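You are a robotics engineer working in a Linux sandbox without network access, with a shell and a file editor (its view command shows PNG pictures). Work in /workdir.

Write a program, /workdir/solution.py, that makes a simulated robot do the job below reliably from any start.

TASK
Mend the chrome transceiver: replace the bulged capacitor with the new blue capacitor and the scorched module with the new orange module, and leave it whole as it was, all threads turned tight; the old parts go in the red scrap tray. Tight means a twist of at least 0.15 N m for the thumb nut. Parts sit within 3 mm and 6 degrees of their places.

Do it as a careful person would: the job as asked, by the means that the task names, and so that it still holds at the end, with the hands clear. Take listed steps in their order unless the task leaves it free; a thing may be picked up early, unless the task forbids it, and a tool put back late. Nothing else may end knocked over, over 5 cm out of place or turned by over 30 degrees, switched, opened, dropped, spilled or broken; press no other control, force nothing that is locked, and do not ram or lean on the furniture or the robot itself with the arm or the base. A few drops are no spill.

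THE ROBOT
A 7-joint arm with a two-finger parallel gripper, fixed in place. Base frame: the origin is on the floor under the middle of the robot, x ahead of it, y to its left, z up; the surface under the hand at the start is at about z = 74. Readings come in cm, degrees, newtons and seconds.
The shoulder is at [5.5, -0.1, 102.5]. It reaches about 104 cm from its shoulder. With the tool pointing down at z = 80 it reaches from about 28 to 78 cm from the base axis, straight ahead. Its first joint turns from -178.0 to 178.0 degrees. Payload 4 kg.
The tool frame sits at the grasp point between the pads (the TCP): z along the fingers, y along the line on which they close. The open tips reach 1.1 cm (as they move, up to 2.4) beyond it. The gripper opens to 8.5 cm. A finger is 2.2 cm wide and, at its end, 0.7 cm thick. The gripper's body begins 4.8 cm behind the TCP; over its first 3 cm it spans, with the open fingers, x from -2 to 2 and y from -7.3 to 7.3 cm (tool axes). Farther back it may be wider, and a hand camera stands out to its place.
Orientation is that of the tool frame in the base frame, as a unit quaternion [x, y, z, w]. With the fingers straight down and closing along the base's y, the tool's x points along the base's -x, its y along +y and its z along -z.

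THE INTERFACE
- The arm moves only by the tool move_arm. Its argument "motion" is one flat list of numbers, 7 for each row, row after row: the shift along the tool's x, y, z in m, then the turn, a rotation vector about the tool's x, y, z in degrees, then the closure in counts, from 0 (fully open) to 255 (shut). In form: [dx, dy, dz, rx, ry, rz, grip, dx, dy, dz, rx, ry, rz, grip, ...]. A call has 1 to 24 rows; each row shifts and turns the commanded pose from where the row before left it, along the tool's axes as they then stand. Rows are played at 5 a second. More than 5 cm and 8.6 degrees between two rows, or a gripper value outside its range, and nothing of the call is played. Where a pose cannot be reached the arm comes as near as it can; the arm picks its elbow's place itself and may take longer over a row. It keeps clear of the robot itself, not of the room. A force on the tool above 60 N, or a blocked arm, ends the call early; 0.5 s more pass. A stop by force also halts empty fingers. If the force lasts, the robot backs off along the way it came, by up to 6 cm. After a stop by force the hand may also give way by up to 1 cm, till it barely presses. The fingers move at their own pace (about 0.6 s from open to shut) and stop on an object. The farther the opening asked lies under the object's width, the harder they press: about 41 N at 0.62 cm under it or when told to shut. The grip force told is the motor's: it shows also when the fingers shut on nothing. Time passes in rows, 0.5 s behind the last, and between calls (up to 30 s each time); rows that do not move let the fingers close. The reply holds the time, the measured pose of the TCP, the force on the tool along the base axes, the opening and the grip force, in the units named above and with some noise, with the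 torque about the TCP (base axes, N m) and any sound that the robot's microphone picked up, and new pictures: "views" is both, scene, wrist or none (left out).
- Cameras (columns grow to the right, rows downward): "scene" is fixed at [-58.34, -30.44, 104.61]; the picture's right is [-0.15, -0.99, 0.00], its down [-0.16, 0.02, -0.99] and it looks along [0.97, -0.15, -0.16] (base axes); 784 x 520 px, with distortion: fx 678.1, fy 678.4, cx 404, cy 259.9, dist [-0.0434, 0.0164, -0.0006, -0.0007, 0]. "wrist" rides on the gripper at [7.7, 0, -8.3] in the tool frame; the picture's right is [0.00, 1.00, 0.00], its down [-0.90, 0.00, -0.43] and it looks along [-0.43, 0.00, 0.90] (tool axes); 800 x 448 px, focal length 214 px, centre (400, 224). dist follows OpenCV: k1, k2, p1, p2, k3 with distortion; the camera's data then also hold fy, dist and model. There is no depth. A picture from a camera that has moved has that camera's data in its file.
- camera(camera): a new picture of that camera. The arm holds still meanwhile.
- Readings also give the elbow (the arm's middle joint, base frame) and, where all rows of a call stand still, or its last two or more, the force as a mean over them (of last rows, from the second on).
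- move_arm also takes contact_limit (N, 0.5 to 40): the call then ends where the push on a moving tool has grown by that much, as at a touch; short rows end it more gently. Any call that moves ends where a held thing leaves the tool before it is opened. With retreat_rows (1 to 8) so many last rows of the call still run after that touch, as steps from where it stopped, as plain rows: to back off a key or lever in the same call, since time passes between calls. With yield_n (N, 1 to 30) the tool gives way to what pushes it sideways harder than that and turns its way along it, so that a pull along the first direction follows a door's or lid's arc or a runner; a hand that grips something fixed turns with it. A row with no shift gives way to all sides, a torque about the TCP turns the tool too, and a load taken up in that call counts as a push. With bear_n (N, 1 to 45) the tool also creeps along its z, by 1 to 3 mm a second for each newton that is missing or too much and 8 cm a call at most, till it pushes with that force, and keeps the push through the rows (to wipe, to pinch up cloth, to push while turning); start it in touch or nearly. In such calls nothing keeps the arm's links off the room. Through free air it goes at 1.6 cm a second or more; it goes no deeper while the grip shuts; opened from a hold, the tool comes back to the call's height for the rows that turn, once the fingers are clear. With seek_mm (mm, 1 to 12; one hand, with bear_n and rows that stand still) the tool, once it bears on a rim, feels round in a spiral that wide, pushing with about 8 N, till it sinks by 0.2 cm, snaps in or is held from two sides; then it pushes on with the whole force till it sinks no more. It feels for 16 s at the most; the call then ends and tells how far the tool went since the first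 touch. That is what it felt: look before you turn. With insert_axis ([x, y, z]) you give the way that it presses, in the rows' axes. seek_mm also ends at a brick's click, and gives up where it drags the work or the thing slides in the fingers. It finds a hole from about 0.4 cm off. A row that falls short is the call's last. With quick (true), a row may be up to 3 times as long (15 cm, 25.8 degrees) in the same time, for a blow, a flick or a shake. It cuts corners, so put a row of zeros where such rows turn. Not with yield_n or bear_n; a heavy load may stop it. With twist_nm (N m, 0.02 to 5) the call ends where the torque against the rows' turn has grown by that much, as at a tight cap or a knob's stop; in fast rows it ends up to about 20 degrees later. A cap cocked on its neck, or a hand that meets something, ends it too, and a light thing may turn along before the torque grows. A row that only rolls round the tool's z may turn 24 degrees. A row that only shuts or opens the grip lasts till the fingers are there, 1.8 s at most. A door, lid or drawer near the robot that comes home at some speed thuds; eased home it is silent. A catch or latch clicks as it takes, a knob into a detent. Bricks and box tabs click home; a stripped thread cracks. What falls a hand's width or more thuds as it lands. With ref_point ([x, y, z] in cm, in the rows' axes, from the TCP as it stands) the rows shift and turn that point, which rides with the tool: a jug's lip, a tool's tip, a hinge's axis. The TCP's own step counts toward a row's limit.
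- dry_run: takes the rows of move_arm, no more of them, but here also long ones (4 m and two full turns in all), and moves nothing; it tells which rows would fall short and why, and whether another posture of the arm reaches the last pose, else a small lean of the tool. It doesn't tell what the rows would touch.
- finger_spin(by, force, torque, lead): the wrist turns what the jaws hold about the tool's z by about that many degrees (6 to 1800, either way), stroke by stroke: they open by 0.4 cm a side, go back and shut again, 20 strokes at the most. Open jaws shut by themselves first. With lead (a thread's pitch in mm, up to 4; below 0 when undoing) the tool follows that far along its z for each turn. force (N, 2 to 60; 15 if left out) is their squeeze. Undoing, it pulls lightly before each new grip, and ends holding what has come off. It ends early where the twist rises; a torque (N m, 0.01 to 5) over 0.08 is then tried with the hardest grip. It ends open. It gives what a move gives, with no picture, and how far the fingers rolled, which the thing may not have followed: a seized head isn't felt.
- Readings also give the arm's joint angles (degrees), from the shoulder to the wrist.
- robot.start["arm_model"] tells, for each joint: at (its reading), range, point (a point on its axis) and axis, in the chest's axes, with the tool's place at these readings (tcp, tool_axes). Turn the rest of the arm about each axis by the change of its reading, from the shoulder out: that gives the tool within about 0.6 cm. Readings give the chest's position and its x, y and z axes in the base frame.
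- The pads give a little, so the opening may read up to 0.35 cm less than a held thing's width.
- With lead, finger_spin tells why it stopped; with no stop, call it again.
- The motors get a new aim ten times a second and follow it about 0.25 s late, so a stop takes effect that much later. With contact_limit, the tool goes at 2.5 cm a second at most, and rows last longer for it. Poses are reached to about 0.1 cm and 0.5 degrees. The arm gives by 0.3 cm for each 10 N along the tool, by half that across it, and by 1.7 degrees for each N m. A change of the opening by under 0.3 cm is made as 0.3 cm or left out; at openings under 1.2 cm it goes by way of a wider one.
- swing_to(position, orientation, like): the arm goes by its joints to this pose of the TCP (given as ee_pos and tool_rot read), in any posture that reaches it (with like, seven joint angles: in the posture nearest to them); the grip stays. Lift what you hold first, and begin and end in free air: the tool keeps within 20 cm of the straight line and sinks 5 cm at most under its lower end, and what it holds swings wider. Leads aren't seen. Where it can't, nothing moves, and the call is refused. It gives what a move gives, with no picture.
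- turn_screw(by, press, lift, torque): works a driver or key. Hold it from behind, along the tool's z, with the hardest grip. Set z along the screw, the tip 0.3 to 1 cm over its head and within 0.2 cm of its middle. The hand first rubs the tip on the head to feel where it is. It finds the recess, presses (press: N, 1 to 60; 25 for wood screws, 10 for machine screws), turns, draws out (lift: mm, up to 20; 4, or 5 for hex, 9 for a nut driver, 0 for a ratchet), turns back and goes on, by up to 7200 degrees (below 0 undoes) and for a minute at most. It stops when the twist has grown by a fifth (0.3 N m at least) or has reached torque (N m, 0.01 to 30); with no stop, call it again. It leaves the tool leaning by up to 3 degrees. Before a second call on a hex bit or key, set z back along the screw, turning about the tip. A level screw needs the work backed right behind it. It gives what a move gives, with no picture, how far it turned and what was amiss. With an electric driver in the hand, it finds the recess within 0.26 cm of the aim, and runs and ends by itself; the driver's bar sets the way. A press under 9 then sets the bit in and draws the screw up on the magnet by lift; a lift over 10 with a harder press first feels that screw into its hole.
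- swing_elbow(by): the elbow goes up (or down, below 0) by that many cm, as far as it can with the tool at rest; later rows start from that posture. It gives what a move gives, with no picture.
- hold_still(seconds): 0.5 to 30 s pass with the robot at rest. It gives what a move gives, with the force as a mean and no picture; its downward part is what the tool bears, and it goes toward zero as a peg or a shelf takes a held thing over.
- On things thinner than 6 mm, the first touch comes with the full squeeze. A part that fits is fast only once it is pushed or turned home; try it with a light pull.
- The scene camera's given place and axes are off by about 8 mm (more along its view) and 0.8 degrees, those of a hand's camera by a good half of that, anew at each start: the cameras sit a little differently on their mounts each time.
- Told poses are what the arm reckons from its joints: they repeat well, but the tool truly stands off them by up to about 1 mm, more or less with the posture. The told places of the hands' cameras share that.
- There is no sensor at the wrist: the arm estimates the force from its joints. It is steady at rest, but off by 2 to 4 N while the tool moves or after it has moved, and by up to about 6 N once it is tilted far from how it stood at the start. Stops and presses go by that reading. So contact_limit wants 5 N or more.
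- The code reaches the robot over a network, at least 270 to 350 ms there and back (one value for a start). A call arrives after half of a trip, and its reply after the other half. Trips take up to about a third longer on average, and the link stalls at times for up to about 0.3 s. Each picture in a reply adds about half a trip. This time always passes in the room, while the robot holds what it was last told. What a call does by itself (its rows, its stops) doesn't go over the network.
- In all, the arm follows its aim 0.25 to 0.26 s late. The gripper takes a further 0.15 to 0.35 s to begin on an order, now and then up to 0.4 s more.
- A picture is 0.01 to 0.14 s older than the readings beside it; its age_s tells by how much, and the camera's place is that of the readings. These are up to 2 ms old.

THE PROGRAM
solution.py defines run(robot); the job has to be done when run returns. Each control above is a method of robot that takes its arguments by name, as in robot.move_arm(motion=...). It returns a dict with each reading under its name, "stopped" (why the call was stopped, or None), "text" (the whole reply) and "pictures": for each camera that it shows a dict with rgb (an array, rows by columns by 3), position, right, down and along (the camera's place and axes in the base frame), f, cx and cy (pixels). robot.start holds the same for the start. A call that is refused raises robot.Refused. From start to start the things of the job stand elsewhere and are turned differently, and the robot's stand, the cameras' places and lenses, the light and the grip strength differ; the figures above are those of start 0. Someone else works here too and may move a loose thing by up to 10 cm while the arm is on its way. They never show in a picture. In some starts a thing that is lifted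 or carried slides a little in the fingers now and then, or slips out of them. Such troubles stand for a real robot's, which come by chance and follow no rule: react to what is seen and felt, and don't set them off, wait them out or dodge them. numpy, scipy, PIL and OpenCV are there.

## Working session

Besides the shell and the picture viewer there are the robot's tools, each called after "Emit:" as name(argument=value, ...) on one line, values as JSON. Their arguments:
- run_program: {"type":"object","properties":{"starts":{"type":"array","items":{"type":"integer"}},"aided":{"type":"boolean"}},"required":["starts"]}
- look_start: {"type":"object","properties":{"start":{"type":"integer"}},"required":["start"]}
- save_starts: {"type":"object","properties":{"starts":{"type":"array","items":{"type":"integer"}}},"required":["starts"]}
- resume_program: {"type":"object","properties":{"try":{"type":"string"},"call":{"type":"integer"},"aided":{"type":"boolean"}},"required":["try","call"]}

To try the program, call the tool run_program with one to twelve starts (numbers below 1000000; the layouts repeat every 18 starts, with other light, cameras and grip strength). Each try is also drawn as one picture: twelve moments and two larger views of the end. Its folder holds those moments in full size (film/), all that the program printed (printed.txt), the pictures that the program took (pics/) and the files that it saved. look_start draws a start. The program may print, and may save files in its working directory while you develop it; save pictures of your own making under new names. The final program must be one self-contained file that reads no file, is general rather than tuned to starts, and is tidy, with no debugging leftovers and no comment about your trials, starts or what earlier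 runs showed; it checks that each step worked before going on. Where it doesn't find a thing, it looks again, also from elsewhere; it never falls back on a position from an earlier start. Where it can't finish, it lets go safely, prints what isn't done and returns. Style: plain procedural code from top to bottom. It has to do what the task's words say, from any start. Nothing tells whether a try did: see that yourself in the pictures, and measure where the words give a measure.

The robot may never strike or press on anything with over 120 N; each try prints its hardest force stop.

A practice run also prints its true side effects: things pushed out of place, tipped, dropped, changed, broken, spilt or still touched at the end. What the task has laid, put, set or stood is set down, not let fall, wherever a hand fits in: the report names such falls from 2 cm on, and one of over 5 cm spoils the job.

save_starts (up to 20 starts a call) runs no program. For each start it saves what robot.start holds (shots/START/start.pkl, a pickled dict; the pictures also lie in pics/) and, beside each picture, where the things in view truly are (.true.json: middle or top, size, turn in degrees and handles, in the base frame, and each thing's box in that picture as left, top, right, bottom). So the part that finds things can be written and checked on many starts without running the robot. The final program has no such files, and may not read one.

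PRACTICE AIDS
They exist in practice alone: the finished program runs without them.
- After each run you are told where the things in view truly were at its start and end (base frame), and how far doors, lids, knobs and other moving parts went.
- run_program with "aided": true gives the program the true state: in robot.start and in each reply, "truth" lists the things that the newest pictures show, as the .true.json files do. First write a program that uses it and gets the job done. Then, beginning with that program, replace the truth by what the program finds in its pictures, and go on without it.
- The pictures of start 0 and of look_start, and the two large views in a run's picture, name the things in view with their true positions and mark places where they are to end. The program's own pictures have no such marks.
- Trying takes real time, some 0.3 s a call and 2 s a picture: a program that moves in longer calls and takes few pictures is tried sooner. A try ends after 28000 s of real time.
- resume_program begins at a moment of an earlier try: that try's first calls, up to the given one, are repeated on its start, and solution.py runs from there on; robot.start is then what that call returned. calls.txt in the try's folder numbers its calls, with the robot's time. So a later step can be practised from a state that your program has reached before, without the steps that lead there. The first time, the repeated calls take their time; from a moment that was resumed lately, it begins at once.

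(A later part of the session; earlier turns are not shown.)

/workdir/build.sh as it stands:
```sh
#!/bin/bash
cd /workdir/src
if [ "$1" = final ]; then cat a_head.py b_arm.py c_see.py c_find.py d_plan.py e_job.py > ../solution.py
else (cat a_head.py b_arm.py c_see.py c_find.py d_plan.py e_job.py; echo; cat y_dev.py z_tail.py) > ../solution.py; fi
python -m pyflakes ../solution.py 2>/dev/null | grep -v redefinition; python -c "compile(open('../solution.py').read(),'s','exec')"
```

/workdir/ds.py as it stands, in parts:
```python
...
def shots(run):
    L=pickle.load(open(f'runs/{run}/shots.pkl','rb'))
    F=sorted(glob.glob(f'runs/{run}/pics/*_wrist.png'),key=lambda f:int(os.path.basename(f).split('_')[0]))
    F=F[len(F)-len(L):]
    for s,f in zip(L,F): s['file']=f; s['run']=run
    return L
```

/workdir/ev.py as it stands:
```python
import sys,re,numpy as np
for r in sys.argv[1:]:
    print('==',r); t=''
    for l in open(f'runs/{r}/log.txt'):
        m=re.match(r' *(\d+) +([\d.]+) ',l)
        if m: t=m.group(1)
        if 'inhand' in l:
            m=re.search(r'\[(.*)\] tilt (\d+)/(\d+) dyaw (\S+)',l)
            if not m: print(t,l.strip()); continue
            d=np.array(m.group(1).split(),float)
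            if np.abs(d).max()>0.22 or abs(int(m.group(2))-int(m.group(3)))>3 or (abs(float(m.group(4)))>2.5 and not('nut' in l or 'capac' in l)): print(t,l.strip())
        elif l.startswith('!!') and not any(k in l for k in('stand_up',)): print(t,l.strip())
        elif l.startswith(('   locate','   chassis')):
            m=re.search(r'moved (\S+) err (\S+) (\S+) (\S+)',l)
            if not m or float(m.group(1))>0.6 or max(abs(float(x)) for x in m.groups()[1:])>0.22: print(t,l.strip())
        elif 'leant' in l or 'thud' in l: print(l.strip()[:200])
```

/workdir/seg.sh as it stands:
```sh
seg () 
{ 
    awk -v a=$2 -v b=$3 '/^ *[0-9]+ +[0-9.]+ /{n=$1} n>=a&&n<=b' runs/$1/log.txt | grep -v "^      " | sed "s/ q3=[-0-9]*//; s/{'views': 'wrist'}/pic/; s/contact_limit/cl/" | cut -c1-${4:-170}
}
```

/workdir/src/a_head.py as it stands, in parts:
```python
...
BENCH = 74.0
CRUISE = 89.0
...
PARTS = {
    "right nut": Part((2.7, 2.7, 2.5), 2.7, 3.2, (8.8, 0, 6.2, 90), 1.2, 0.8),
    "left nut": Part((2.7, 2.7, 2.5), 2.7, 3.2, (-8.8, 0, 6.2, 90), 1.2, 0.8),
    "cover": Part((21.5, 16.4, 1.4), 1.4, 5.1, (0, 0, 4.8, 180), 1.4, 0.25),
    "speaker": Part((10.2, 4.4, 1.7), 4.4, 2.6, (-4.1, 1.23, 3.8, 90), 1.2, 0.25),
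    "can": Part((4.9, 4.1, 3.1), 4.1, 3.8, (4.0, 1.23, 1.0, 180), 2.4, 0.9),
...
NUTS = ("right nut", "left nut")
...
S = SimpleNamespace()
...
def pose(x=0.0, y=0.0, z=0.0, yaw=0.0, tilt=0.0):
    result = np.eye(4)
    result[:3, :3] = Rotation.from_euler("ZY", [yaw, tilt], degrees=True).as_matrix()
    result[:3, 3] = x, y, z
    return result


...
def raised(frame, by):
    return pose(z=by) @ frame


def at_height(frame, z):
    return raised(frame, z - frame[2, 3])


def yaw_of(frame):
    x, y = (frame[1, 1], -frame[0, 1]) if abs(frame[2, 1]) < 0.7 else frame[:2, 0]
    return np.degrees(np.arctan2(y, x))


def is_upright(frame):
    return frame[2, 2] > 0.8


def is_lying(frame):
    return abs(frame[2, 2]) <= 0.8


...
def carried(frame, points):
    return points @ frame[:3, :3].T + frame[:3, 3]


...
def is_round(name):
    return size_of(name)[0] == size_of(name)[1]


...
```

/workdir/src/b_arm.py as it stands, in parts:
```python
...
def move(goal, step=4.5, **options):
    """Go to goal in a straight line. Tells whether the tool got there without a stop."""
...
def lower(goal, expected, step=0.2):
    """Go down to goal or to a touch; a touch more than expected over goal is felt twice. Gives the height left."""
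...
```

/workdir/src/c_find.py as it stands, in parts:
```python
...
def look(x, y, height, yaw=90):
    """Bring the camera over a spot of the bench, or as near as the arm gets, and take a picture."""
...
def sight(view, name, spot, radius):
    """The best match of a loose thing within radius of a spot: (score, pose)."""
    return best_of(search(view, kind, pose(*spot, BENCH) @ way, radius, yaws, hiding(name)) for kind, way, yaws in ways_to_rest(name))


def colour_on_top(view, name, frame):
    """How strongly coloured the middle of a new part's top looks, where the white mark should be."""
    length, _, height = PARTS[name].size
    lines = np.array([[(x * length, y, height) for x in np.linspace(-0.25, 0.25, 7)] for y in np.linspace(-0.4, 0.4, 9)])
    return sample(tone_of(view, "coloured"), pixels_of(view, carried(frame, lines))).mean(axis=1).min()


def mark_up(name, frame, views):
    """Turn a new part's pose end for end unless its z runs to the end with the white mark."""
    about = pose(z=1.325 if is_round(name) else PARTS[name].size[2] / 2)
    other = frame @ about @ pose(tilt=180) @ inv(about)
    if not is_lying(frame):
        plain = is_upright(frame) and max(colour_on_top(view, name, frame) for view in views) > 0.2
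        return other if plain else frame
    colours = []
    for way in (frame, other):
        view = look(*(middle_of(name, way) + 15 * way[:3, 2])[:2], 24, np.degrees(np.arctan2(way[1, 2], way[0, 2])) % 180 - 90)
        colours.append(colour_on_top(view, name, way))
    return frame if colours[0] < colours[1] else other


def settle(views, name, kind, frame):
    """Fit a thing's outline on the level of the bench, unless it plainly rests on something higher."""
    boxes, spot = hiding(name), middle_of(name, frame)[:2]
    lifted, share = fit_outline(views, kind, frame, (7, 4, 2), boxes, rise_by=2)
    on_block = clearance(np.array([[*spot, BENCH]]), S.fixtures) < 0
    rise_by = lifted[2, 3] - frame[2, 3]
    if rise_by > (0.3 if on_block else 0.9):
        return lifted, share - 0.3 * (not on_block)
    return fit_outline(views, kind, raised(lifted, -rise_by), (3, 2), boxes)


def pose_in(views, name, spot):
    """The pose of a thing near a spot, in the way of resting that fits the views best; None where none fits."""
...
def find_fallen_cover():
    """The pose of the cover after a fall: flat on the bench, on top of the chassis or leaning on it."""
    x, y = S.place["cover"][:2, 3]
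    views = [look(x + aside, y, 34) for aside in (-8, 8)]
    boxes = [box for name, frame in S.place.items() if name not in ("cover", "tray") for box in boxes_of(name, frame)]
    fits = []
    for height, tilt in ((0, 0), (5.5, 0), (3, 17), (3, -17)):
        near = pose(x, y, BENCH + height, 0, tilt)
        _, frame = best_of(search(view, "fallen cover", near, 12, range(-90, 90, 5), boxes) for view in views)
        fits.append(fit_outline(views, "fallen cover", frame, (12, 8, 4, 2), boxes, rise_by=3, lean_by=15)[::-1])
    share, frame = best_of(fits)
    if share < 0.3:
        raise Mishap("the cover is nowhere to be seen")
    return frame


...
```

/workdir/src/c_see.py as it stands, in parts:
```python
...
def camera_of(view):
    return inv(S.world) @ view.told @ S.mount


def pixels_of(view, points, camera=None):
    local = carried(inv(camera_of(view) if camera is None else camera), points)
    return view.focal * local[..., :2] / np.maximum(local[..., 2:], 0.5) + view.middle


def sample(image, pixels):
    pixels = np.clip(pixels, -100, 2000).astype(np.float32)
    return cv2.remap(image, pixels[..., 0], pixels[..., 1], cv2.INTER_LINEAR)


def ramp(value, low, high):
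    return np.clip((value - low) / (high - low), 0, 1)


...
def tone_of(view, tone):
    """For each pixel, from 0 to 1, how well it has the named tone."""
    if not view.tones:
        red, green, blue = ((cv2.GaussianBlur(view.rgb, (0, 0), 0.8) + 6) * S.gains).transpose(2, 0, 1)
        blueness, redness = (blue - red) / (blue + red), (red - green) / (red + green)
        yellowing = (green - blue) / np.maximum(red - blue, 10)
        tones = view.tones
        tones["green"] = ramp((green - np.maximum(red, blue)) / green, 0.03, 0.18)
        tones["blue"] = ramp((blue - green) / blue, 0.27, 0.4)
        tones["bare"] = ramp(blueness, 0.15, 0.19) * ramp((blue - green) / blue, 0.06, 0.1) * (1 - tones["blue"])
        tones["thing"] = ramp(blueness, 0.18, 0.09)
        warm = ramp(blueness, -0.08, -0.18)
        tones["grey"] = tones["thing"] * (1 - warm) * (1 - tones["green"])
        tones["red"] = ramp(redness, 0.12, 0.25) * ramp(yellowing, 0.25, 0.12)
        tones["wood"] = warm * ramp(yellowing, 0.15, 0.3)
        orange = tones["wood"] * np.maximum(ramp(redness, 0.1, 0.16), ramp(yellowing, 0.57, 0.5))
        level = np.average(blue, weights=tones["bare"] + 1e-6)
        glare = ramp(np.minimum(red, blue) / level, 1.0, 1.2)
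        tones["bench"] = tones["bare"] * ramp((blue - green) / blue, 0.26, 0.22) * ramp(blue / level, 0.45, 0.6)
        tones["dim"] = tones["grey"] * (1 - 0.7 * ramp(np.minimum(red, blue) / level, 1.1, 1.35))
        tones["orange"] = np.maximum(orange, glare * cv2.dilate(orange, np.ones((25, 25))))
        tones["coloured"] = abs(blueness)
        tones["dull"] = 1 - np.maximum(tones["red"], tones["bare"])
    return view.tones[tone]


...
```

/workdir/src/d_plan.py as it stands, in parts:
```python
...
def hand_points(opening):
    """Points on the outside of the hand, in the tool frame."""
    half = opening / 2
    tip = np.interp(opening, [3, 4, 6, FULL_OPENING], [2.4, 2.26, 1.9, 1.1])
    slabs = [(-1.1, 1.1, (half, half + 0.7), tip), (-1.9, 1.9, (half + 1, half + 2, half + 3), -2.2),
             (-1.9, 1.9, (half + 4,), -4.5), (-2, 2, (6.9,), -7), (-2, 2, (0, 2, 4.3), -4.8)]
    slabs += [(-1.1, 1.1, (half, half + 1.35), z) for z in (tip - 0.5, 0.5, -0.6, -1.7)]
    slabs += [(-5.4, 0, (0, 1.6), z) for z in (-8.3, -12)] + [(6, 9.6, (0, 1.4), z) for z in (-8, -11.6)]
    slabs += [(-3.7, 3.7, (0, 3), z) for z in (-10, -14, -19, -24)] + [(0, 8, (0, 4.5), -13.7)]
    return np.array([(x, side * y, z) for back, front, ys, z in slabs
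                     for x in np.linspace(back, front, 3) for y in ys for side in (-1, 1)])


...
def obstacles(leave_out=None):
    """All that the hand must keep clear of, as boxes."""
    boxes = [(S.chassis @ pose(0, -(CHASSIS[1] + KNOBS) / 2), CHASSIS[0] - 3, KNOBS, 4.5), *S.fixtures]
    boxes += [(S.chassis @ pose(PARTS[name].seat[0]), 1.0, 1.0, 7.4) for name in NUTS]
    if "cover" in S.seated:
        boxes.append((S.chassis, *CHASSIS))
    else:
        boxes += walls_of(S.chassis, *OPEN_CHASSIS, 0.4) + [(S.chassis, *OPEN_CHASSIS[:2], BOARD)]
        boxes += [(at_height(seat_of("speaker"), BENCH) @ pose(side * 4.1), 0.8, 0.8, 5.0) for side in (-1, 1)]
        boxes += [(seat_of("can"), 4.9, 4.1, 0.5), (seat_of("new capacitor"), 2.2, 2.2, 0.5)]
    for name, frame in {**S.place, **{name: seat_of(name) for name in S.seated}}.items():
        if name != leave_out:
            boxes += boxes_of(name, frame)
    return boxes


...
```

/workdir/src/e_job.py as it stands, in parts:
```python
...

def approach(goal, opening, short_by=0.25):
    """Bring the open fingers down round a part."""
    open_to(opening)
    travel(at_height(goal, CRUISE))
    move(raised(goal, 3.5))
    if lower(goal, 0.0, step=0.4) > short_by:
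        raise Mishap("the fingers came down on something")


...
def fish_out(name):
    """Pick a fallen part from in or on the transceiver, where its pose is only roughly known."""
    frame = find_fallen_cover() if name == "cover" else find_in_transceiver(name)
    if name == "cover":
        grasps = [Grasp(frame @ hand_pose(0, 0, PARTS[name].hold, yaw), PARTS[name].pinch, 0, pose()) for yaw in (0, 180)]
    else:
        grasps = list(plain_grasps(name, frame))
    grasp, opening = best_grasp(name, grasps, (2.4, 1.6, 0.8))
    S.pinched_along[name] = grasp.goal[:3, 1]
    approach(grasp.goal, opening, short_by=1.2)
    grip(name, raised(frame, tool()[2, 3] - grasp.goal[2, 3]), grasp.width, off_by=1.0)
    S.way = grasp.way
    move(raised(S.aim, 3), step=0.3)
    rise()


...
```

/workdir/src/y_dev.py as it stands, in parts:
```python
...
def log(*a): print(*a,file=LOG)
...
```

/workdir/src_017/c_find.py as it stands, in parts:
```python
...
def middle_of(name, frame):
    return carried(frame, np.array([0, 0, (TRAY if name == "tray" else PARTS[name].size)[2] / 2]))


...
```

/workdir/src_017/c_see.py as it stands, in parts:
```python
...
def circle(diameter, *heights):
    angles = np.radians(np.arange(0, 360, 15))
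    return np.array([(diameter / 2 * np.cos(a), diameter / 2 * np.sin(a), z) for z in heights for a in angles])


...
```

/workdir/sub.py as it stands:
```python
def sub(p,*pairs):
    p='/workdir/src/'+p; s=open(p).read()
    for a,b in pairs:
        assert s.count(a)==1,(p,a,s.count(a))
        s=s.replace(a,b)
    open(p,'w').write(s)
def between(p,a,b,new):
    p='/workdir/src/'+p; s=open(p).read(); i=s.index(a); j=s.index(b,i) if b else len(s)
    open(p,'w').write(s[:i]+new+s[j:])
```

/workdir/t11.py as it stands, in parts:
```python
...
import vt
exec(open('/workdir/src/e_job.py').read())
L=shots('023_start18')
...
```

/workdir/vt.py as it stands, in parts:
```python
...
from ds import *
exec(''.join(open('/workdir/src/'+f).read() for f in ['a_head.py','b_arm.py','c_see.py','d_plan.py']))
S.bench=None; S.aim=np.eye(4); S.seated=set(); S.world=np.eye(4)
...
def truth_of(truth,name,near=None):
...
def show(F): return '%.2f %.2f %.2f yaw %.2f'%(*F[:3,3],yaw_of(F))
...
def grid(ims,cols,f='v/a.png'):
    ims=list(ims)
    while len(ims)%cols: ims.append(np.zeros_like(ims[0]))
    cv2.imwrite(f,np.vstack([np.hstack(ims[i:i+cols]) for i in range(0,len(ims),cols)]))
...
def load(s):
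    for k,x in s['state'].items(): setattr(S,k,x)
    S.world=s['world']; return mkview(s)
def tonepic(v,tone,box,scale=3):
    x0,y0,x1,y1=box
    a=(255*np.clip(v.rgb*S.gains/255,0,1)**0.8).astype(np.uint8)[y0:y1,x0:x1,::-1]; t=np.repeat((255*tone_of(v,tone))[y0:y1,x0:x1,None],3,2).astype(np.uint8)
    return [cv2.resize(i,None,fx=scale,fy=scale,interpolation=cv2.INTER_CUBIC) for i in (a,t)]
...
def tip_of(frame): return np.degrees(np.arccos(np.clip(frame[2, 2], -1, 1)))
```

```bash
cd /workdir && . seg.sh && python ev.py 024_start{18,13,0,6,7} | cut -c1-150; for r in 8 16 1; do echo == $r; n=$(grep -B3 -m1 "did not get" runs/024_start$r/log.txt | grep -oE "^ *[0-9]+" | tail -1); seg 024_start$r $((n-12)) $n 130 | grep -E "locate|w[0-9]" | tail -9; done
```

```text
== 024_start18
52 inhand lifted new capacitor [-0.23 -0.02  0.05] tilt 90/90 dyaw -1.1 w 1.8
287 !! snap_in the new module slipped out of the fingers
287 !! install the new module slipped out of the fingers
311 locate-in new module 5.59 -2.93 76.00 yaw 126.0 err -0.02 0.16 -0.20 dyaw 2.8 tilt 0/90
317 !! fish_out the fingers came down on something
317 !! recover the fingers came down on something
342 locate-in new module 5.59 -2.93 76.00 yaw 126.0 err -0.02 0.16 -0.20 dyaw 2.8 tilt 0/90
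350 inhand lifted new module [-0.06  0.17 -0.23] tilt 0/90 dyaw -0.1 w 2.99
468 chassis -0.03 0.12 74.00 yaw -0.0 moved 0.03 err 0.04 0.26 0.00 dyaw -0.2 tilt 0/0
501 inhand hover left nut [-0.24  0.06 -0.04] tilt 0/0 dyaw -0.2 w 2.74
== 024_start13
388 !! take_up the cover slipped out of the fingers
388 !! install the cover slipped out of the fingers
392 locate-in cover -26.12 0.24 73.98 yaw -0.3 err -0.01 0.05 -0.02 dyaw -0.3 tilt 0/0
== 024_start0
267 !! take_up the fingers did not get the new module
267 !! install the fingers did not get the new module
276 locate new module 13.85 6.76 74.00 yaw 62.2 moved 6.7 err 0.09 0.03 -0.00 dyaw 0.0 tilt 0/0
== 024_start6
23 locate tray 19.73 3.08 74.00 yaw -0.7 moved 0.3 err 0.27 -0.09 0.00 dyaw 0.2 tilt 0/0
29 chassis 0.05 0.01 74.00 yaw -0.1 moved 0.05 err 0.25 -0.02 0.00 dyaw -0.2 tilt 0/0
73 locate new capacitor 8.46 -14.05 74.90 yaw -11.2 moved 0.0 err 0.23 0.00 0.00 dyaw -0.3 tilt 90/90
80 inhand lifted new capacitor [-0.23 -0.06  0.02] tilt 90/90 dyaw -1.6 w 1.79
119 chassis 0.06 0.03 74.00 yaw -0.0 moved 0.03 err 0.25 0.01 0.00 dyaw -0.2 tilt 0/0
127 chassis 0.06 0.03 74.00 yaw -0.0 moved 0.01 err 0.25 0.01 0.00 dyaw -0.1 tilt 0/0
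135 chassis 0.09 0.00 74.00 yaw 0.1 moved 0.04 err 0.28 -0.02 0.00 dyaw -0.0 tilt 0/0
162 chassis 0.03 0.03 74.00 yaw -0.1 moved 0.01 err 0.23 0.00 0.00 dyaw -0.2 tilt 0/0
187 locate left nut 28.02 -15.00 74.00 yaw 17.0 moved 0.0 err 0.25 -0.01 0.05 dyaw -28.2 tilt 0/0
189 chassis 0.06 -0.02 74.00 yaw 0.2 moved 0.05 err 0.25 -0.04 0.00 dyaw 0.0 tilt 0/0
197 inhand lifted cover [0.27 0.03 0.03] tilt 0/0 dyaw 0.0 w 1.41
206 locate cover -26.03 0.09 74.00 yaw -179.9 moved 0.1 err 0.26 0.05 0.00 dyaw 0.0 tilt 0/0
225 locate speaker -12.78 -14.98 74.00 yaw 179.9 moved 0.2 err 0.26 0.02 0.05 dyaw -0.2 tilt 0/0
258 locate tray 19.75 3.08 74.00 yaw -0.6 moved 0.0 err 0.29 -0.09 0.00 dyaw 0.3 tilt 0/0
267 locate tray 19.76 3.09 74.00 yaw -0.5 moved 0.0 err 0.30 -0.08 0.00 dyaw 0.4 tilt 0/0
290 chassis 0.04 0.01 74.00 yaw -0.1 moved 0.01 err 0.23 -0.01 0.00 dyaw -0.2 tilt 0/0
298 inhand lifted old module [0.27 0.03 0.  ] tilt 0/0 dyaw -0.2 w 2.0
302 locate tray 19.74 3.08 74.00 yaw -0.7 moved 0.0 err 0.28 -0.09 0.00 dyaw 0.2 tilt 0/0
311 locate tray 19.75 3.09 74.00 yaw -0.5 moved 0.0 err 0.30 -0.08 0.00 dyaw -0.6 tilt 0/0
313 chassis 0.03 0.01 74.00 yaw -0.0 moved 0.00 err 0.23 -0.01 0.00 dyaw -0.1 tilt 0/0
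335 locate new module -22.91 -12.90 74.00 yaw 60.0 moved 0.1 err 0.24 0.07 0.00 dyaw -0.1 tilt 0/0
352 chassis 0.00 0.01 74.00 yaw 0.0 moved 0.02 err 0.26 -0.08 0.00 dyaw -0.1 tilt 0/0
363 inhand lifted can [-0.24  0.   -0.04] tilt 0/0 dyaw -0.0 w 4.13
365 inhand hover can [-0.25 -0.02  0.01] tilt 0/0 dyaw -0.0 w 4.13
373 chassis 0.01 0.03 74.00 yaw 0.0 moved 0.01 err 0.27 -0.07 0.00 dyaw -0.1 tilt 0/0
377 locate speaker -12.79 -14.99 74.00 yaw 179.8 moved 0.0 err 0.25 0.01 0.05 dyaw -0.4 tilt 0/0
384 inhand lifted speaker [0.24 0.05 0.02] tilt 1/0 dyaw -0.4 w 4.4
386 inhand hover speaker [ 0.28 -0.02 -0.02] tilt 1/0 dyaw 0.2 w 4.4
392 inhand felt speaker [ 0.26 -0.02 -0.04] tilt 0/1 dyaw -0.0 w 4.4
400 chassis 0.02 0.01 74.00 yaw 0.0 moved 0.01 err 0.28 -0.08 0.00 dyaw -0.1 tilt 0/0
404 locate cover -26.02 0.09 74.00 yaw -180.0 moved 0.0 err 0.27 0.05 0.00 dyaw -0.1 tilt 0/0
411 inhand lifted cover [ 0.27 -0.05 -0.02] tilt 0/0 dyaw -0.1 w 1.41
423 chassis 0.03 0.11 74.00 yaw 0.1 moved 0.10 err 0.29 0.02 0.00 dyaw -0.0 tilt 0/0
446 chassis 0.04 0.10 74.00 yaw 0.1 moved 0.02 err 0.31 0.01 0.00 dyaw 0.0 tilt 0/0
454 chassis 0.03 0.09 74.00 yaw 0.2 moved 0.02 err 0.30 -0.00 0.00 dyaw 0.0 tilt 0/0
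466 chassis 0.02 0.09 74.00 yaw 0.2 moved 0.01 err 0.29 -0.01 0.00 dyaw 0.1 tilt 0/0
470 locate left nut 28.04 -14.99 74.00 yaw 15.1 moved 0.0 err 0.27 -0.01 0.05 dyaw -30.0 tilt 0/0
489 chassis 0.02 0.08 74.00 yaw 0.2 moved 0.00 err 0.29 -0.01 0.00 dyaw 0.1 tilt 0/0
497 chassis -0.00 0.11 74.00 yaw 0.2 moved 0.04 err 0.26 0.02 0.00 dyaw 0.0 tilt 0/0
== 024_start7
== 8
  44  142.8 swing  12.61 -12.76  88.99 y -45 l  6 w8.51 F[ 1 -1 -1]  
  45  144.1 move_  12.62 -12.75  89.00 y -45 l  6 w8.51 F[ 1 -1 -1] pic 
   locate new capacitor 27.01 -8.07 74.90 yaw 44.7 moved 0.0 err -0.28 -0.24 -0.00 dyaw -0.2 tilt 90/90
  46  146.2 move_  12.62 -12.75  89.01 y -45 l  6 w3.04 F[ 1 -1 -1]  
  47  152.7 swing  27.85  -7.25  89.00 y  45 l  0 w3.04 F[ 1  1 -2]  
  48  153.9 move_  27.87  -7.18  80.16 y  45 l  0 w3.04 F[ 0 -1 -1]  
  49  156.5 move_  27.83  -7.26  76.57 y  45 l  0 w3.04 F[0 1 0] {'cl': 6} 
  50  158.0 move_  27.84  -7.24  76.61 y  45 l  0 w0.00 F[0 1 0]  
  51  159.4 move_  27.84  -7.24  76.61 y  45 l  0 w2.60 F[0 1 0]  
== 16
 124  341.7 swing   6.12 -22.80  89.01 y  90 l  6 w2.75 F[2 0 0]  
 125  342.9 move_   6.16 -22.78  88.99 y  90 l  6 w2.75 F[2 0 1] pic 
   locate new capacitor 19.71 -16.04 74.90 yaw -0.2 moved 0.0 err -0.19 -0.07 0.00 dyaw -0.2 tilt 90/90
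 126  344.9 move_   6.16 -22.78  89.00 y  90 l  6 w3.04 F[2 0 0]  
 127  348.7 swing  22.34 -16.04  88.96 y  -0 l 35 w3.04 F[ 0 -2 -1]  
 128  350.0 move_  22.33 -16.06  80.35 y  -0 l 35 w3.04 F[ 1 -1  1]  
 129  352.6 move_  22.33 -16.06  76.87 y  -0 l 35 w3.04 F[ 1 -1  0] {'cl': 6} 
 130  354.1 move_  22.33 -16.06  76.87 y  -0 l 35 w0.00 F[ 1 -1  0]  
 131  355.5 move_  22.33 -16.06  76.87 y  -0 l 35 w2.59 F[ 1 -1  0]  
== 1
  44  133.2 swing -14.33 -21.94  88.98 y  89 l  6 w8.52 F[-1  0  1]  
  45  134.3 move_ -14.30 -21.93  88.99 y  89 l  6 w8.52 F[-1  0  1] pic 
   locate new capacitor 2.08 -15.60 74.90 yaw -1.5 moved 0.0 err -0.14 0.03 -0.00 dyaw -0.5 tilt 90/90
  46  136.3 move_ -14.29 -21.94  88.98 y  89 l  6 w2.99 F[-1  0  1]  
  47  140.9 swing  -0.58 -15.51  88.97 y 179 l 35 w2.99 F[-2  1  0]  
  48  142.1 move_  -0.58 -15.57  80.32 y 179 l 35 w2.99 F[-3  0  1]  
  49  144.7 move_  -0.51 -15.52  76.83 y 179 l 35 w2.99 F[-3  0  2] {'cl': 6} 
  50  146.3 move_  -0.50 -15.53  76.83 y 179 l 35 w0.00 F[-3  0  2]  
  51  147.9 move_  -0.51 -15.53  76.83 y 179 l 35 w2.60 F[-3  0  2]  
```

```bash
cd /workdir && . seg.sh && grep -n -m1 "nowhere" runs/024_start15/log.txt; awk '/set_down/{c++} c>=1' runs/024_start15/log.txt | grep -A400 -m1 "set_down" | grep -E "search|fit|colour|set_down|locate|!!" | head -40 | cut -c1-110; seg 024_start18 284 318 120 | grep -v "swing\|pic"
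```

```text
276:!! stand_up the new capacitor is nowhere to be seen
   set_down new capacitor -0.11
      search new capacitor 0.07 -14.40 -14.00 74.00 yaw -0.0 t0
      search tipped capacitor 0.76 -14.10 -16.10 74.90 yaw 90.0 t90
      search tipped capacitor 0.71 -14.20 -14.80 76.40 yaw -0.0 t180
      search new capacitor 0.07 -14.40 -14.00 74.00 yaw -0.0 t0
      search new capacitor 0.01 -14.10 -13.80 74.00 yaw -0.0 t0
      search tipped capacitor 0.76 -14.10 -16.10 74.90 yaw 90.0 t90
      search tipped capacitor 0.81 -13.90 -16.10 74.90 yaw 90.0 t90
      fit tipped capacitor 0.87 -14.08 -16.14 74.77 yaw 88.4 t90
      fit tipped capacitor 0.87 -14.09 -16.14 74.90 yaw 88.5 t90
      search tipped capacitor 0.71 -14.20 -14.80 76.40 yaw -0.0 t180
      search tipped capacitor 0.73 -13.90 -14.70 76.40 yaw -0.0 t180
      fit tipped capacitor 0.37 -14.17 -14.67 75.92 yaw 1.2 t180
      fit tipped capacitor 0.37 -14.20 -14.68 76.40 yaw 0.8 t180
      colour new capacitor 0.11 t90
      colour new capacitor 0.18 t90
   locate new capacitor -14.09 -16.14 74.90 yaw 88.5 moved 0.1 err -0.09 -0.28 -0.00 dyaw 0.4 tilt 90/90
      search new capacitor 0.03 -14.05 -13.44 74.00 yaw -0.0 t0
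      search tipped capacitor 0.77 -14.05 -16.14 74.90 yaw 90.0 t90
      search tipped capacitor 0.71 -14.15 -14.74 76.40 yaw -0.0 t180
      search new capacitor 0.03 -14.05 -14.04 74.00 yaw -0.0 t0
      search new capacitor 0.02 -14.05 -15.64 74.00 yaw -0.0 t0
      search tipped capacitor 0.77 -14.05 -16.14 74.90 yaw 90.0 t90
      search tipped capacitor 0.82 -13.95 -16.04 74.90 yaw 90.0 t90
      fit tipped capacitor 0.86 -14.09 -16.13 74.84 yaw 87.7 t90
      fit tipped capacitor 0.83 -14.09 -16.13 74.90 yaw 87.7 t90
      search tipped capacitor 0.71 -14.15 -14.74 76.40 yaw -0.0 t180
      search tipped capacitor 0.75 -13.85 -14.74 76.40 yaw -0.0 t180
      fit tipped capacitor 0.35 -14.10 -14.70 75.75 yaw 0.9 t180
      fit tipped capacitor 0.37 -14.22 -14.68 76.40 yaw 1.6 t180
      colour new capacitor 0.11 t90
      colour new capacitor 0.19 t90
   locate new capacitor -14.09 -16.13 74.90 yaw 87.7 moved 0.0 err -0.08 -0.27 -0.00 dyaw -0.4 tilt 90/90
   set_down new capacitor -0.18
      search new capacitor 0.01 -21.40 -14.90 74.00 yaw -0.0 t0
      search tipped capacitor 0.07 -22.60 -15.00 74.90 yaw -0.0 t90
      search tipped capacitor 0.09 -21.40 -15.00 76.40 yaw -0.0 t180
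      search new capacitor 0.00 -20.90 -15.50 74.00 yaw -0.0 t0
      search tipped capacitor 0.28 -21.30 -16.40 74.90 yaw 90.0 t90
      search tipped capacitor 0.34 -21.40 -15.30 76.40 yaw -0.0 t180
 284 1129.6 move_  13.02 -15.99  77.48 y   0 l  0 w2.02 F[ 2  0 -2]  
 285 1131.2 move_  13.05 -16.01  88.99 y   0 l  0 w2.02 F[ 2  2 -1]  
>> snap_in new module
   inhand lifted new module [-0.11  0.07  0.02] tilt 0/0 dyaw 0.2 w 2.02
!! snap_in the new module slipped out of the fingers
!! install the new module slipped out of the fingers
>> recover new module
>> fish_out new module
   locate-in new module 5.59 -2.93 76.00 yaw 126.0 err -0.02 0.16 -0.20 dyaw 2.8 tilt 0/90
 312 1204.8 move_   0.00  -6.77  92.93 y  90 l  6 w4.00 F[ 1  0 -2]  
 314 1209.2 move_   7.35  -1.64  82.66 y 126 l  2 w4.46 F[10  3 21]  
 315 1210.8 move_   7.62  -1.26  82.53 y 125 l  3 w4.21 F[-2 -1  6] {'cl': 6} STOP
 316 1211.9 move_   7.46  -1.53  82.70 y 125 l  3 w4.25 F[ 0 -2  0]  
 317 1213.4 move_   7.56  -1.48  82.59 y 125 l  3 w4.28 F[ 0 -1  1] {'cl': 6} STOP
!! fish_out the fingers came down on something
!! recover the fingers came down on something
 318 1214.8 move_   7.36  -1.68  88.92 y 125 l  3 w4.07 F[ 3  0 -1]  
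>> recover new module
```

```bash
cd /workdir && cat > t12.py <<'EOF'
from vt import *
L=shots('024_start15'); ims=[]
k=[i for i,s in enumerate(L) if s['tag'].startswith('measure') and abs(s['state']['place'].get('new capacitor',np.eye(4))[0,3]+21.3)<1.5][:2]
for i in k:
    v=load(L[i]); T,t=truth_of(L[i]['truth'],'new capacitor'); print(L[i]['call'],t,S.gains)
    x,y=pixels_of(v,T[:3,3]+(0,0,1.2)).astype(int); b=(x-40,y-40,x+40,y+40)
    ims+=tonepic(v,'grey',b,3)+tonepic(v,'blue',b,3)[1:]
    print(((v.rgb[y-3:y+4,x-3:x+4]+6)*S.gains).mean((0,1)))
grid(ims,6)
a=cv2.imread('v/a.png'); L=shots('024_start18'); s=[s for s in L if s['call'] in(311,)][0]; v=load(s)
b=cv2.imread(s['file'])[60:330,220:580]; b=cv2.resize(b,None,fx=2,fy=2,interpolation=cv2.INTER_CUBIC)
cv2.imwrite('v/a.png',np.vstack([a,np.pad(b,((0,0),(0,a.shape[1]-b.shape[1]),(0,0)))]))
EOF
python t12.py
```

```text
87 {'name': 'blue capacitor', 'centre': [54.5, -24.5, 75.2], 'size': [1.8, 1.8, 2.4], 'yaw': 84.0, 'tilt': 180, 'foot_top_z': [74.0, 76.4]} [0.88 1.   1.06]
[137.27 158.18 210.93]
89 {'name': 'blue capacitor', 'centre': [54.5, -24.5, 75.2], 'size': [1.8, 1.8, 2.4], 'yaw': 84.0, 'tilt': 180, 'foot_top_z': [74.0, 76.4]} [0.88 1.   1.06]
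[136.12 158.06 213.65]
```

View /workdir/v/a.png

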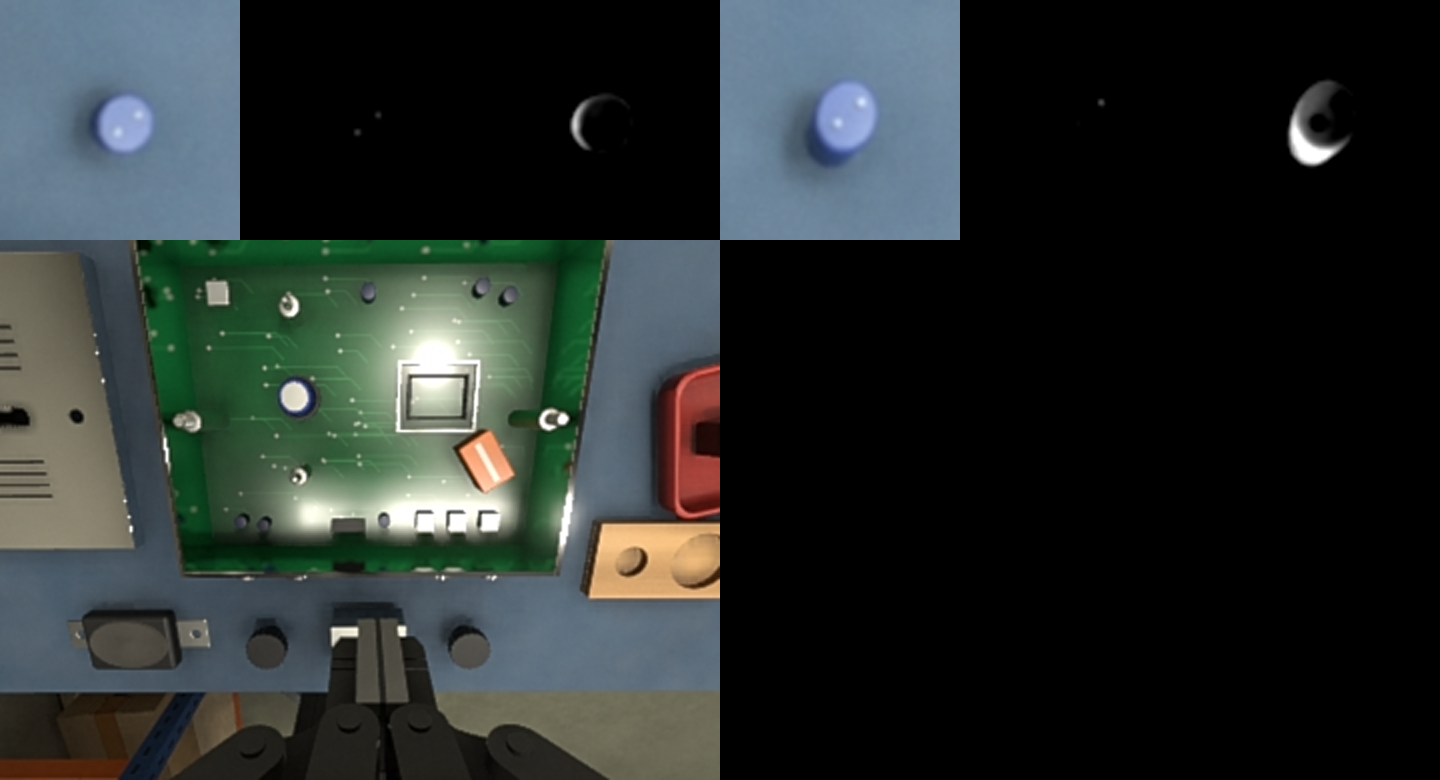

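```bash
cd /workdir && . seg.sh && seg 024_start18 312 316 120; seg 024_start18 342 350 120;  grep -A18 "^def head_first" src_017/c_find.py; cat > t12.py <<'EOF'
from vt import *
ims=[]
for r in ('024_start15','024_start7','024_start6','024_start13'):
  L=shots(r)
  for s in [s for s in L if s['tag'].startswith('mark_up')][:2]:
    v=load(s); T,t=truth_of(s['truth'],'new capacitor'); c=carried(inv(S.world),np.array(t['centre']))
    x,y=pixels_of(v,c).astype(int); b=(x-30,y-30,x+30,y+30)
    ims+=tonepic(v,'coloured',b,3)[:1]
  print(r,[l.split()[3] for l in open(f'runs/{r}/log.txt') if 'colour new cap' in l][:6])
grid(ims,8)
EOF
python t12.py
```

```text
 312 1204.8 move_   0.00  -6.77  92.93 y  90 l  6 w4.00 F[ 1  0 -2]  
 313 1207.9 swing   6.60  -2.24  88.96 y 126 l  0 w4.00 F[ 0 -1  0]  
 314 1209.2 move_   7.35  -1.64  82.66 y 126 l  2 w4.46 F[10  3 21]  
 315 1210.8 move_   7.62  -1.26  82.53 y 125 l  3 w4.21 F[-2 -1  6] {'cl': 6} STOP
 316 1211.9 move_   7.46  -1.53  82.70 y 125 l  3 w4.25 F[ 0 -2  0]  
 342 1273.1 move_  -0.03  -6.84  92.91 y  90 l  6 w4.07 F[0 0 0] pic 
   locate-in new module 5.59 -2.93 76.00 yaw 126.0 err -0.02 0.16 -0.20 dyaw 2.8 tilt 0/90
 343 1275.8 move_  -0.03  -6.84  92.90 y  90 l  6 w3.74 F[0 0 0]  
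 344 1279.4 swing   6.57  -2.22  89.03 y  36 l  0 w3.74 F[ 2  3 -1]  
 345 1280.7 move_   6.48  -2.22  82.08 y  36 l  0 w3.74 F[ 0  1 -1]  
 346 1283.4 move_   6.48  -2.27  78.58 y  36 l  0 w3.74 F[3 1 0] {'cl': 6} 
 347 1284.9 move_   6.74  -2.30  78.60 y  36 l  0 w2.99 F[ 3 -1  0]  
 348 1287.8 move_   6.55  -2.24  81.65 y  36 l  0 w2.99 F[1 1 0]  
 349 1289.2 move_   6.58  -2.27  89.06 y  36 l  0 w2.99 F[-1 -1  0]  
>> install new module
>> park new module
>> free_spot new module
 350 1290.6 move_   6.57  -2.29  88.99 y  36 l  0 w2.99 F[-1 -2 -1] pic 
   inhand lifted new module [-0.06  0.17 -0.23] tilt 0/90 dyaw -0.1 w 2.99
def head_first(name, frame):
    """Turn a lying capacitor's pose so that its z runs to the head, the end that is not blue."""
    middle, votes = middle_of(name, frame), 0.0
    yaw = yaw_of(frame) % 180
    for side in (1, -1):
        view = look(*(middle + side * 15 * frame[:3, 2])[:2], 24, (yaw + 90) % 180)
        end = middle + side * 1.1 * frame[:3, 2]
        face = pixels_of(view, end + np.concatenate([circle(d, 0) for d in (0.3, 0.7, 1.1)]) @ frame[:3, :3].T)[None]
        towards = camera_of(view)[:3, 3] - end
        weight = max(side * frame[:3, 2] @ towards / norm(towards), 0) * sample(clear_of(view, hiding(name)), face).mean()
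        votes += side * weight * (0.5 - sample(tone_of(view, "blue"), face).mean())
    return frame if votes > 0 else pose(*middle, 180) @ pose(*-middle) @ frame


def measure(name, spot):
    """Take two close views of a thing near a spot. Gives its pose, or None where it is not there."""
    height = 30 if name == "cover" else 24
    first = look(spot[0] - 5, spot[1], height)
    score, kind, frame = sight(first, name, spot, 12)
024_start15 ['0.13', '0.20', '0.14', '0.19', '0.11', '0.18']
024_start7 ['0.22', '0.24', '0.21', '0.23', '0.09', '0.10']
024_start6 ['0.14', '0.25', '0.14', '0.24', '0.28', '0.20']
024_start13 ['0.15', '0.20', '0.14', '0.20', '0.18', '0.21']
```

View /workdir/v/a.png

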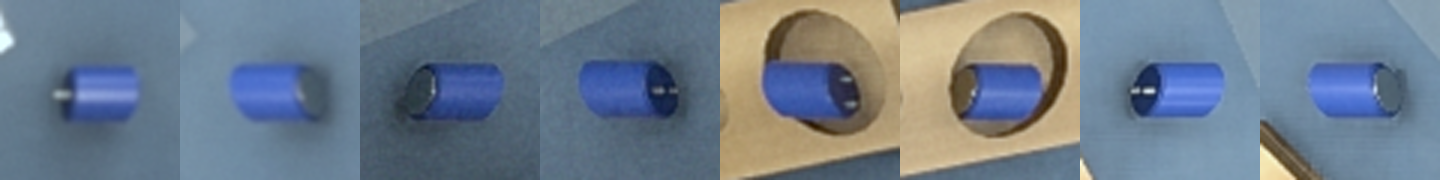

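```bash
cd /workdir && python - <<'EOF'
from sub import *
between('c_find.py','def colour_on_top','def settle','''def colour_on_top(view, name, frame):
    """How much of its body's colour a new part shows on top, where it has a metal disc or a white stripe."""
    height = PARTS[name].size[2]
    if is_round(name):
        tone, strips = "blue", [np.vstack([circle(diameter, height) for diameter in (0.3, 0.7, 1.1)])]
    else:
        tone, strips = "wood", [[(x, y, height) for x in np.linspace(-0.8, 0.8, 7)] for y in np.linspace(-0.4, 0.4, 9)]
    return sample(tone_of(view, tone), pixels_of(view, carried(frame, np.array(strips)))).mean(axis=1).min()


def mark_up(name, frame, views):
    """Turn a new part's pose end for end unless its z runs to the end with the mark."""
    about = pose(z=1.325 if is_round(name) else PARTS[name].size[2] / 2)
    other = frame @ about @ pose(tilt=180) @ inv(about)
    if not is_lying(frame):
        plain = is_upright(frame) and min(colour_on_top(view, name, frame) for view in views) > 0.7
        return other if plain else frame
    colours = []
    for way in (frame, other):
        spot, along = middle_of(name, way) + 15 * way[:3, 2], np.degrees(np.arctan2(way[1, 2], way[0, 2]))
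        colours.append(colour_on_top(look(*spot[:2], 24, (along + 90) % 180), name, way))
    return frame if colours[0] < colours[1] else other


''')
sub('c_find.py',('''    x, y = S.place["cover"][:2, 3]
''','''    (x, y), yaw = S.place["cover"][:2, 3], yaw_of(S.place["cover"])
'''),('near = pose(x, y, BENCH + height, 0, tilt)','near = pose(x, y, BENCH + height, yaw, tilt)'))
sub('c_see.py',('''        tones["blue"] = ramp((blue - green) / blue, 0.27, 0.4)
''','''        tones["blue"] = ramp((blue - green) / blue, 0.27, 0.4)
'''),('''        tones["coloured"] = abs(blueness)
''','''        tones["blue"] = np.maximum(tones["blue"], ramp((blue - green) / blue, 0.19, 0.23) * ramp((blue - green) / level, 0.25, 0.32))
'''))
sub('d_plan.py',('slabs = [(-1.1, 1.1, (half, half + 0.7), tip), (-1.9, 1.9, (half + 1, half + 2, half + 3), -2.2),','slabs = [(-1.1, 1.1, (half, half + 0.7), tip), (-1.9, 1.9, (half + 1, half + 2, half + 3), -2.2),'),
('slabs += [(-1.1, 1.1, (half, half + 1.35), z)','slabs += [(-1.1, 1.1, (half, half + 0.7, half + 1.35), z)'),
('np.linspace(back, front, 3)','np.linspace(back, front, 5)'),
('1.0, 1.0, 7.4) for name in NUTS','1.4, 1.4, 7.4) for name in NUTS'),
('0.8, 0.8, 5.0) for side','1.0, 1.0, 5.0) for side'))
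sub('e_job.py',('''def approach(goal, opening, short_by=0.25):
    """Bring the open fingers down round a part."""''','''def approach(goal, opening, feel_from=3.5, short_by=0.25):
    """Bring the open fingers down round a part."""'''),
('''    move(raised(goal, 3.5))
    if lower(goal, 0.0''','''    move(at_height(goal, min(goal[2, 3] + feel_from, CRUISE)))
    if lower(goal, 0.0'''),
('approach(grasp.goal, opening, short_by=1.2)','approach(grasp.goal, opening, feel_from=8, short_by=1.2)'))
EOF
cat > t12.py <<'EOF'
from vt import *
import vt
for r in ['024_start%d'%k for k in (15,7,6,13,0,18,8,16,1)]+['023_start%d'%k for k in (3,5,11,12,14,17,24)]:
  L=shots(r); out=[]
  for i,s in enumerate(L[:-1]):
    if s['tag'][:4] in('mark','head') and L[i+1]['tag']==s['tag'] and L[i-1]['tag']!=s['tag']:
      a,b=L[i-2],L[i-1]; va,vb=load(a),load(b); name='new capacitor'
      T,t=truth_of(s['truth'],name); c=carried(inv(S.world),np.array(t['centre']))
      F=pose_in([va,vb],name,c[:2])
      if F is None: out.append('none'); continue
      about=pose(z=1.325); G=F@about@pose(tilt=180)@inv(about); vs=[load(s),load(L[i+1])]
      col=[colour_on_top(max(vs,key=lambda v:(camera_of(v)[:3,3]-c)@W[:3,2]),name,W) for W in (F,G)]
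      out.append('%.2f/%.2f'%tuple(sorted(col)))
  print(r,out)
L=shots('024_start15')
for c0 in (87,):
    a,b=[s for s in L if s['call'] in(c0,c0+2)]; va,vb=load(a),load(b); sc,F=sight(va,name,(-21,-15),12); print(sc,show(F),tip_of(F))
    F=pose_in([va,vb],name,middle_of(name,F)[:2]); print(middle_of(name,F),tip_of(F),carried(inv(S.world),np.array(truth_of(b['truth'],name)[1]['centre'])))
EOF
python t12.py;  python t9.py -v 024_start{0,6,7,13,18} 023_start{5,12,14,17,24} | grep -E "new " | awk '{print $1,$3,$4,$5}' FS=" " | sort | uniq -c | grep -v " ok"; python t9.py -v 024_start{0,6,7,13,18} 023_start{5,12,14,17,24} | grep -oE "(module|capacitor).* col [0-9.]+" | awk '{print $1,$NF}' | sort | uniq -c
```

```text
024_start15 ['0.00/0.22', '0.01/0.25', '0.03/0.18', '0.04/0.18']
024_start7 ['0.00/0.69', '0.00/0.71']
024_start6 ['0.00/0.38', '0.00/0.37', '0.00/0.75', '0.00/0.76', '0.00/0.77', '0.00/0.80']
024_start13 ['0.01/0.51', '0.00/0.52', '0.00/0.71', '0.00/0.69']
024_start0 ['0.00/0.64', '0.00/0.64']
024_start18 ['0.00/0.59', '0.00/0.61']
024_start8 ['0.00/0.09', '0.00/0.17', '0.00/0.07', '0.00/0.28']
024_start16 ['0.00/0.29', '0.00/0.22', '0.01/0.42', '0.02/0.39', '0.00/0.59', '0.00/0.35', '0.01/0.19', '0.00/0.52', '0.00/0.72']
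024_start1 ['0.00/0.73', '0.00/0.76']
023_start3 ['0.00/0.53', '0.00/0.52']
023_start5 ['0.00/0.52', '0.00/0.52']
023_start11 ['0.00/0.69', '0.00/0.64']
023_start12 ['0.01/0.74', '0.00/0.74']
023_start14 ['0.01/0.61', '0.00/0.50']
023_start17 ['0.00/0.47', '0.00/0.72', '0.00/0.65', '0.00/0.56']
023_start24 ['0.00/0.16', '0.00/0.19', '0.00/0.65', '0.00/0.62']
0.8763997554779053 -21.10 -15.10 76.40 yaw -0.00 180.0
[-21.23 -15.1   75.2 ] 179.99999914622634 [-21.1  -15.02  75.2 ]
      2 023_start12 new module BAD
      1 023_start14 new capacitor BAD
      3 023_start24 new capacitor BAD
      1 024_start13 new capacitor BAD
      1 024_start18 new module NONE
      1 024_start6 new module BAD
      9 capacitor 0.00
     19 module 0.00
```

```bash
cd /workdir && ./build.sh
```

```text
(no output)
```

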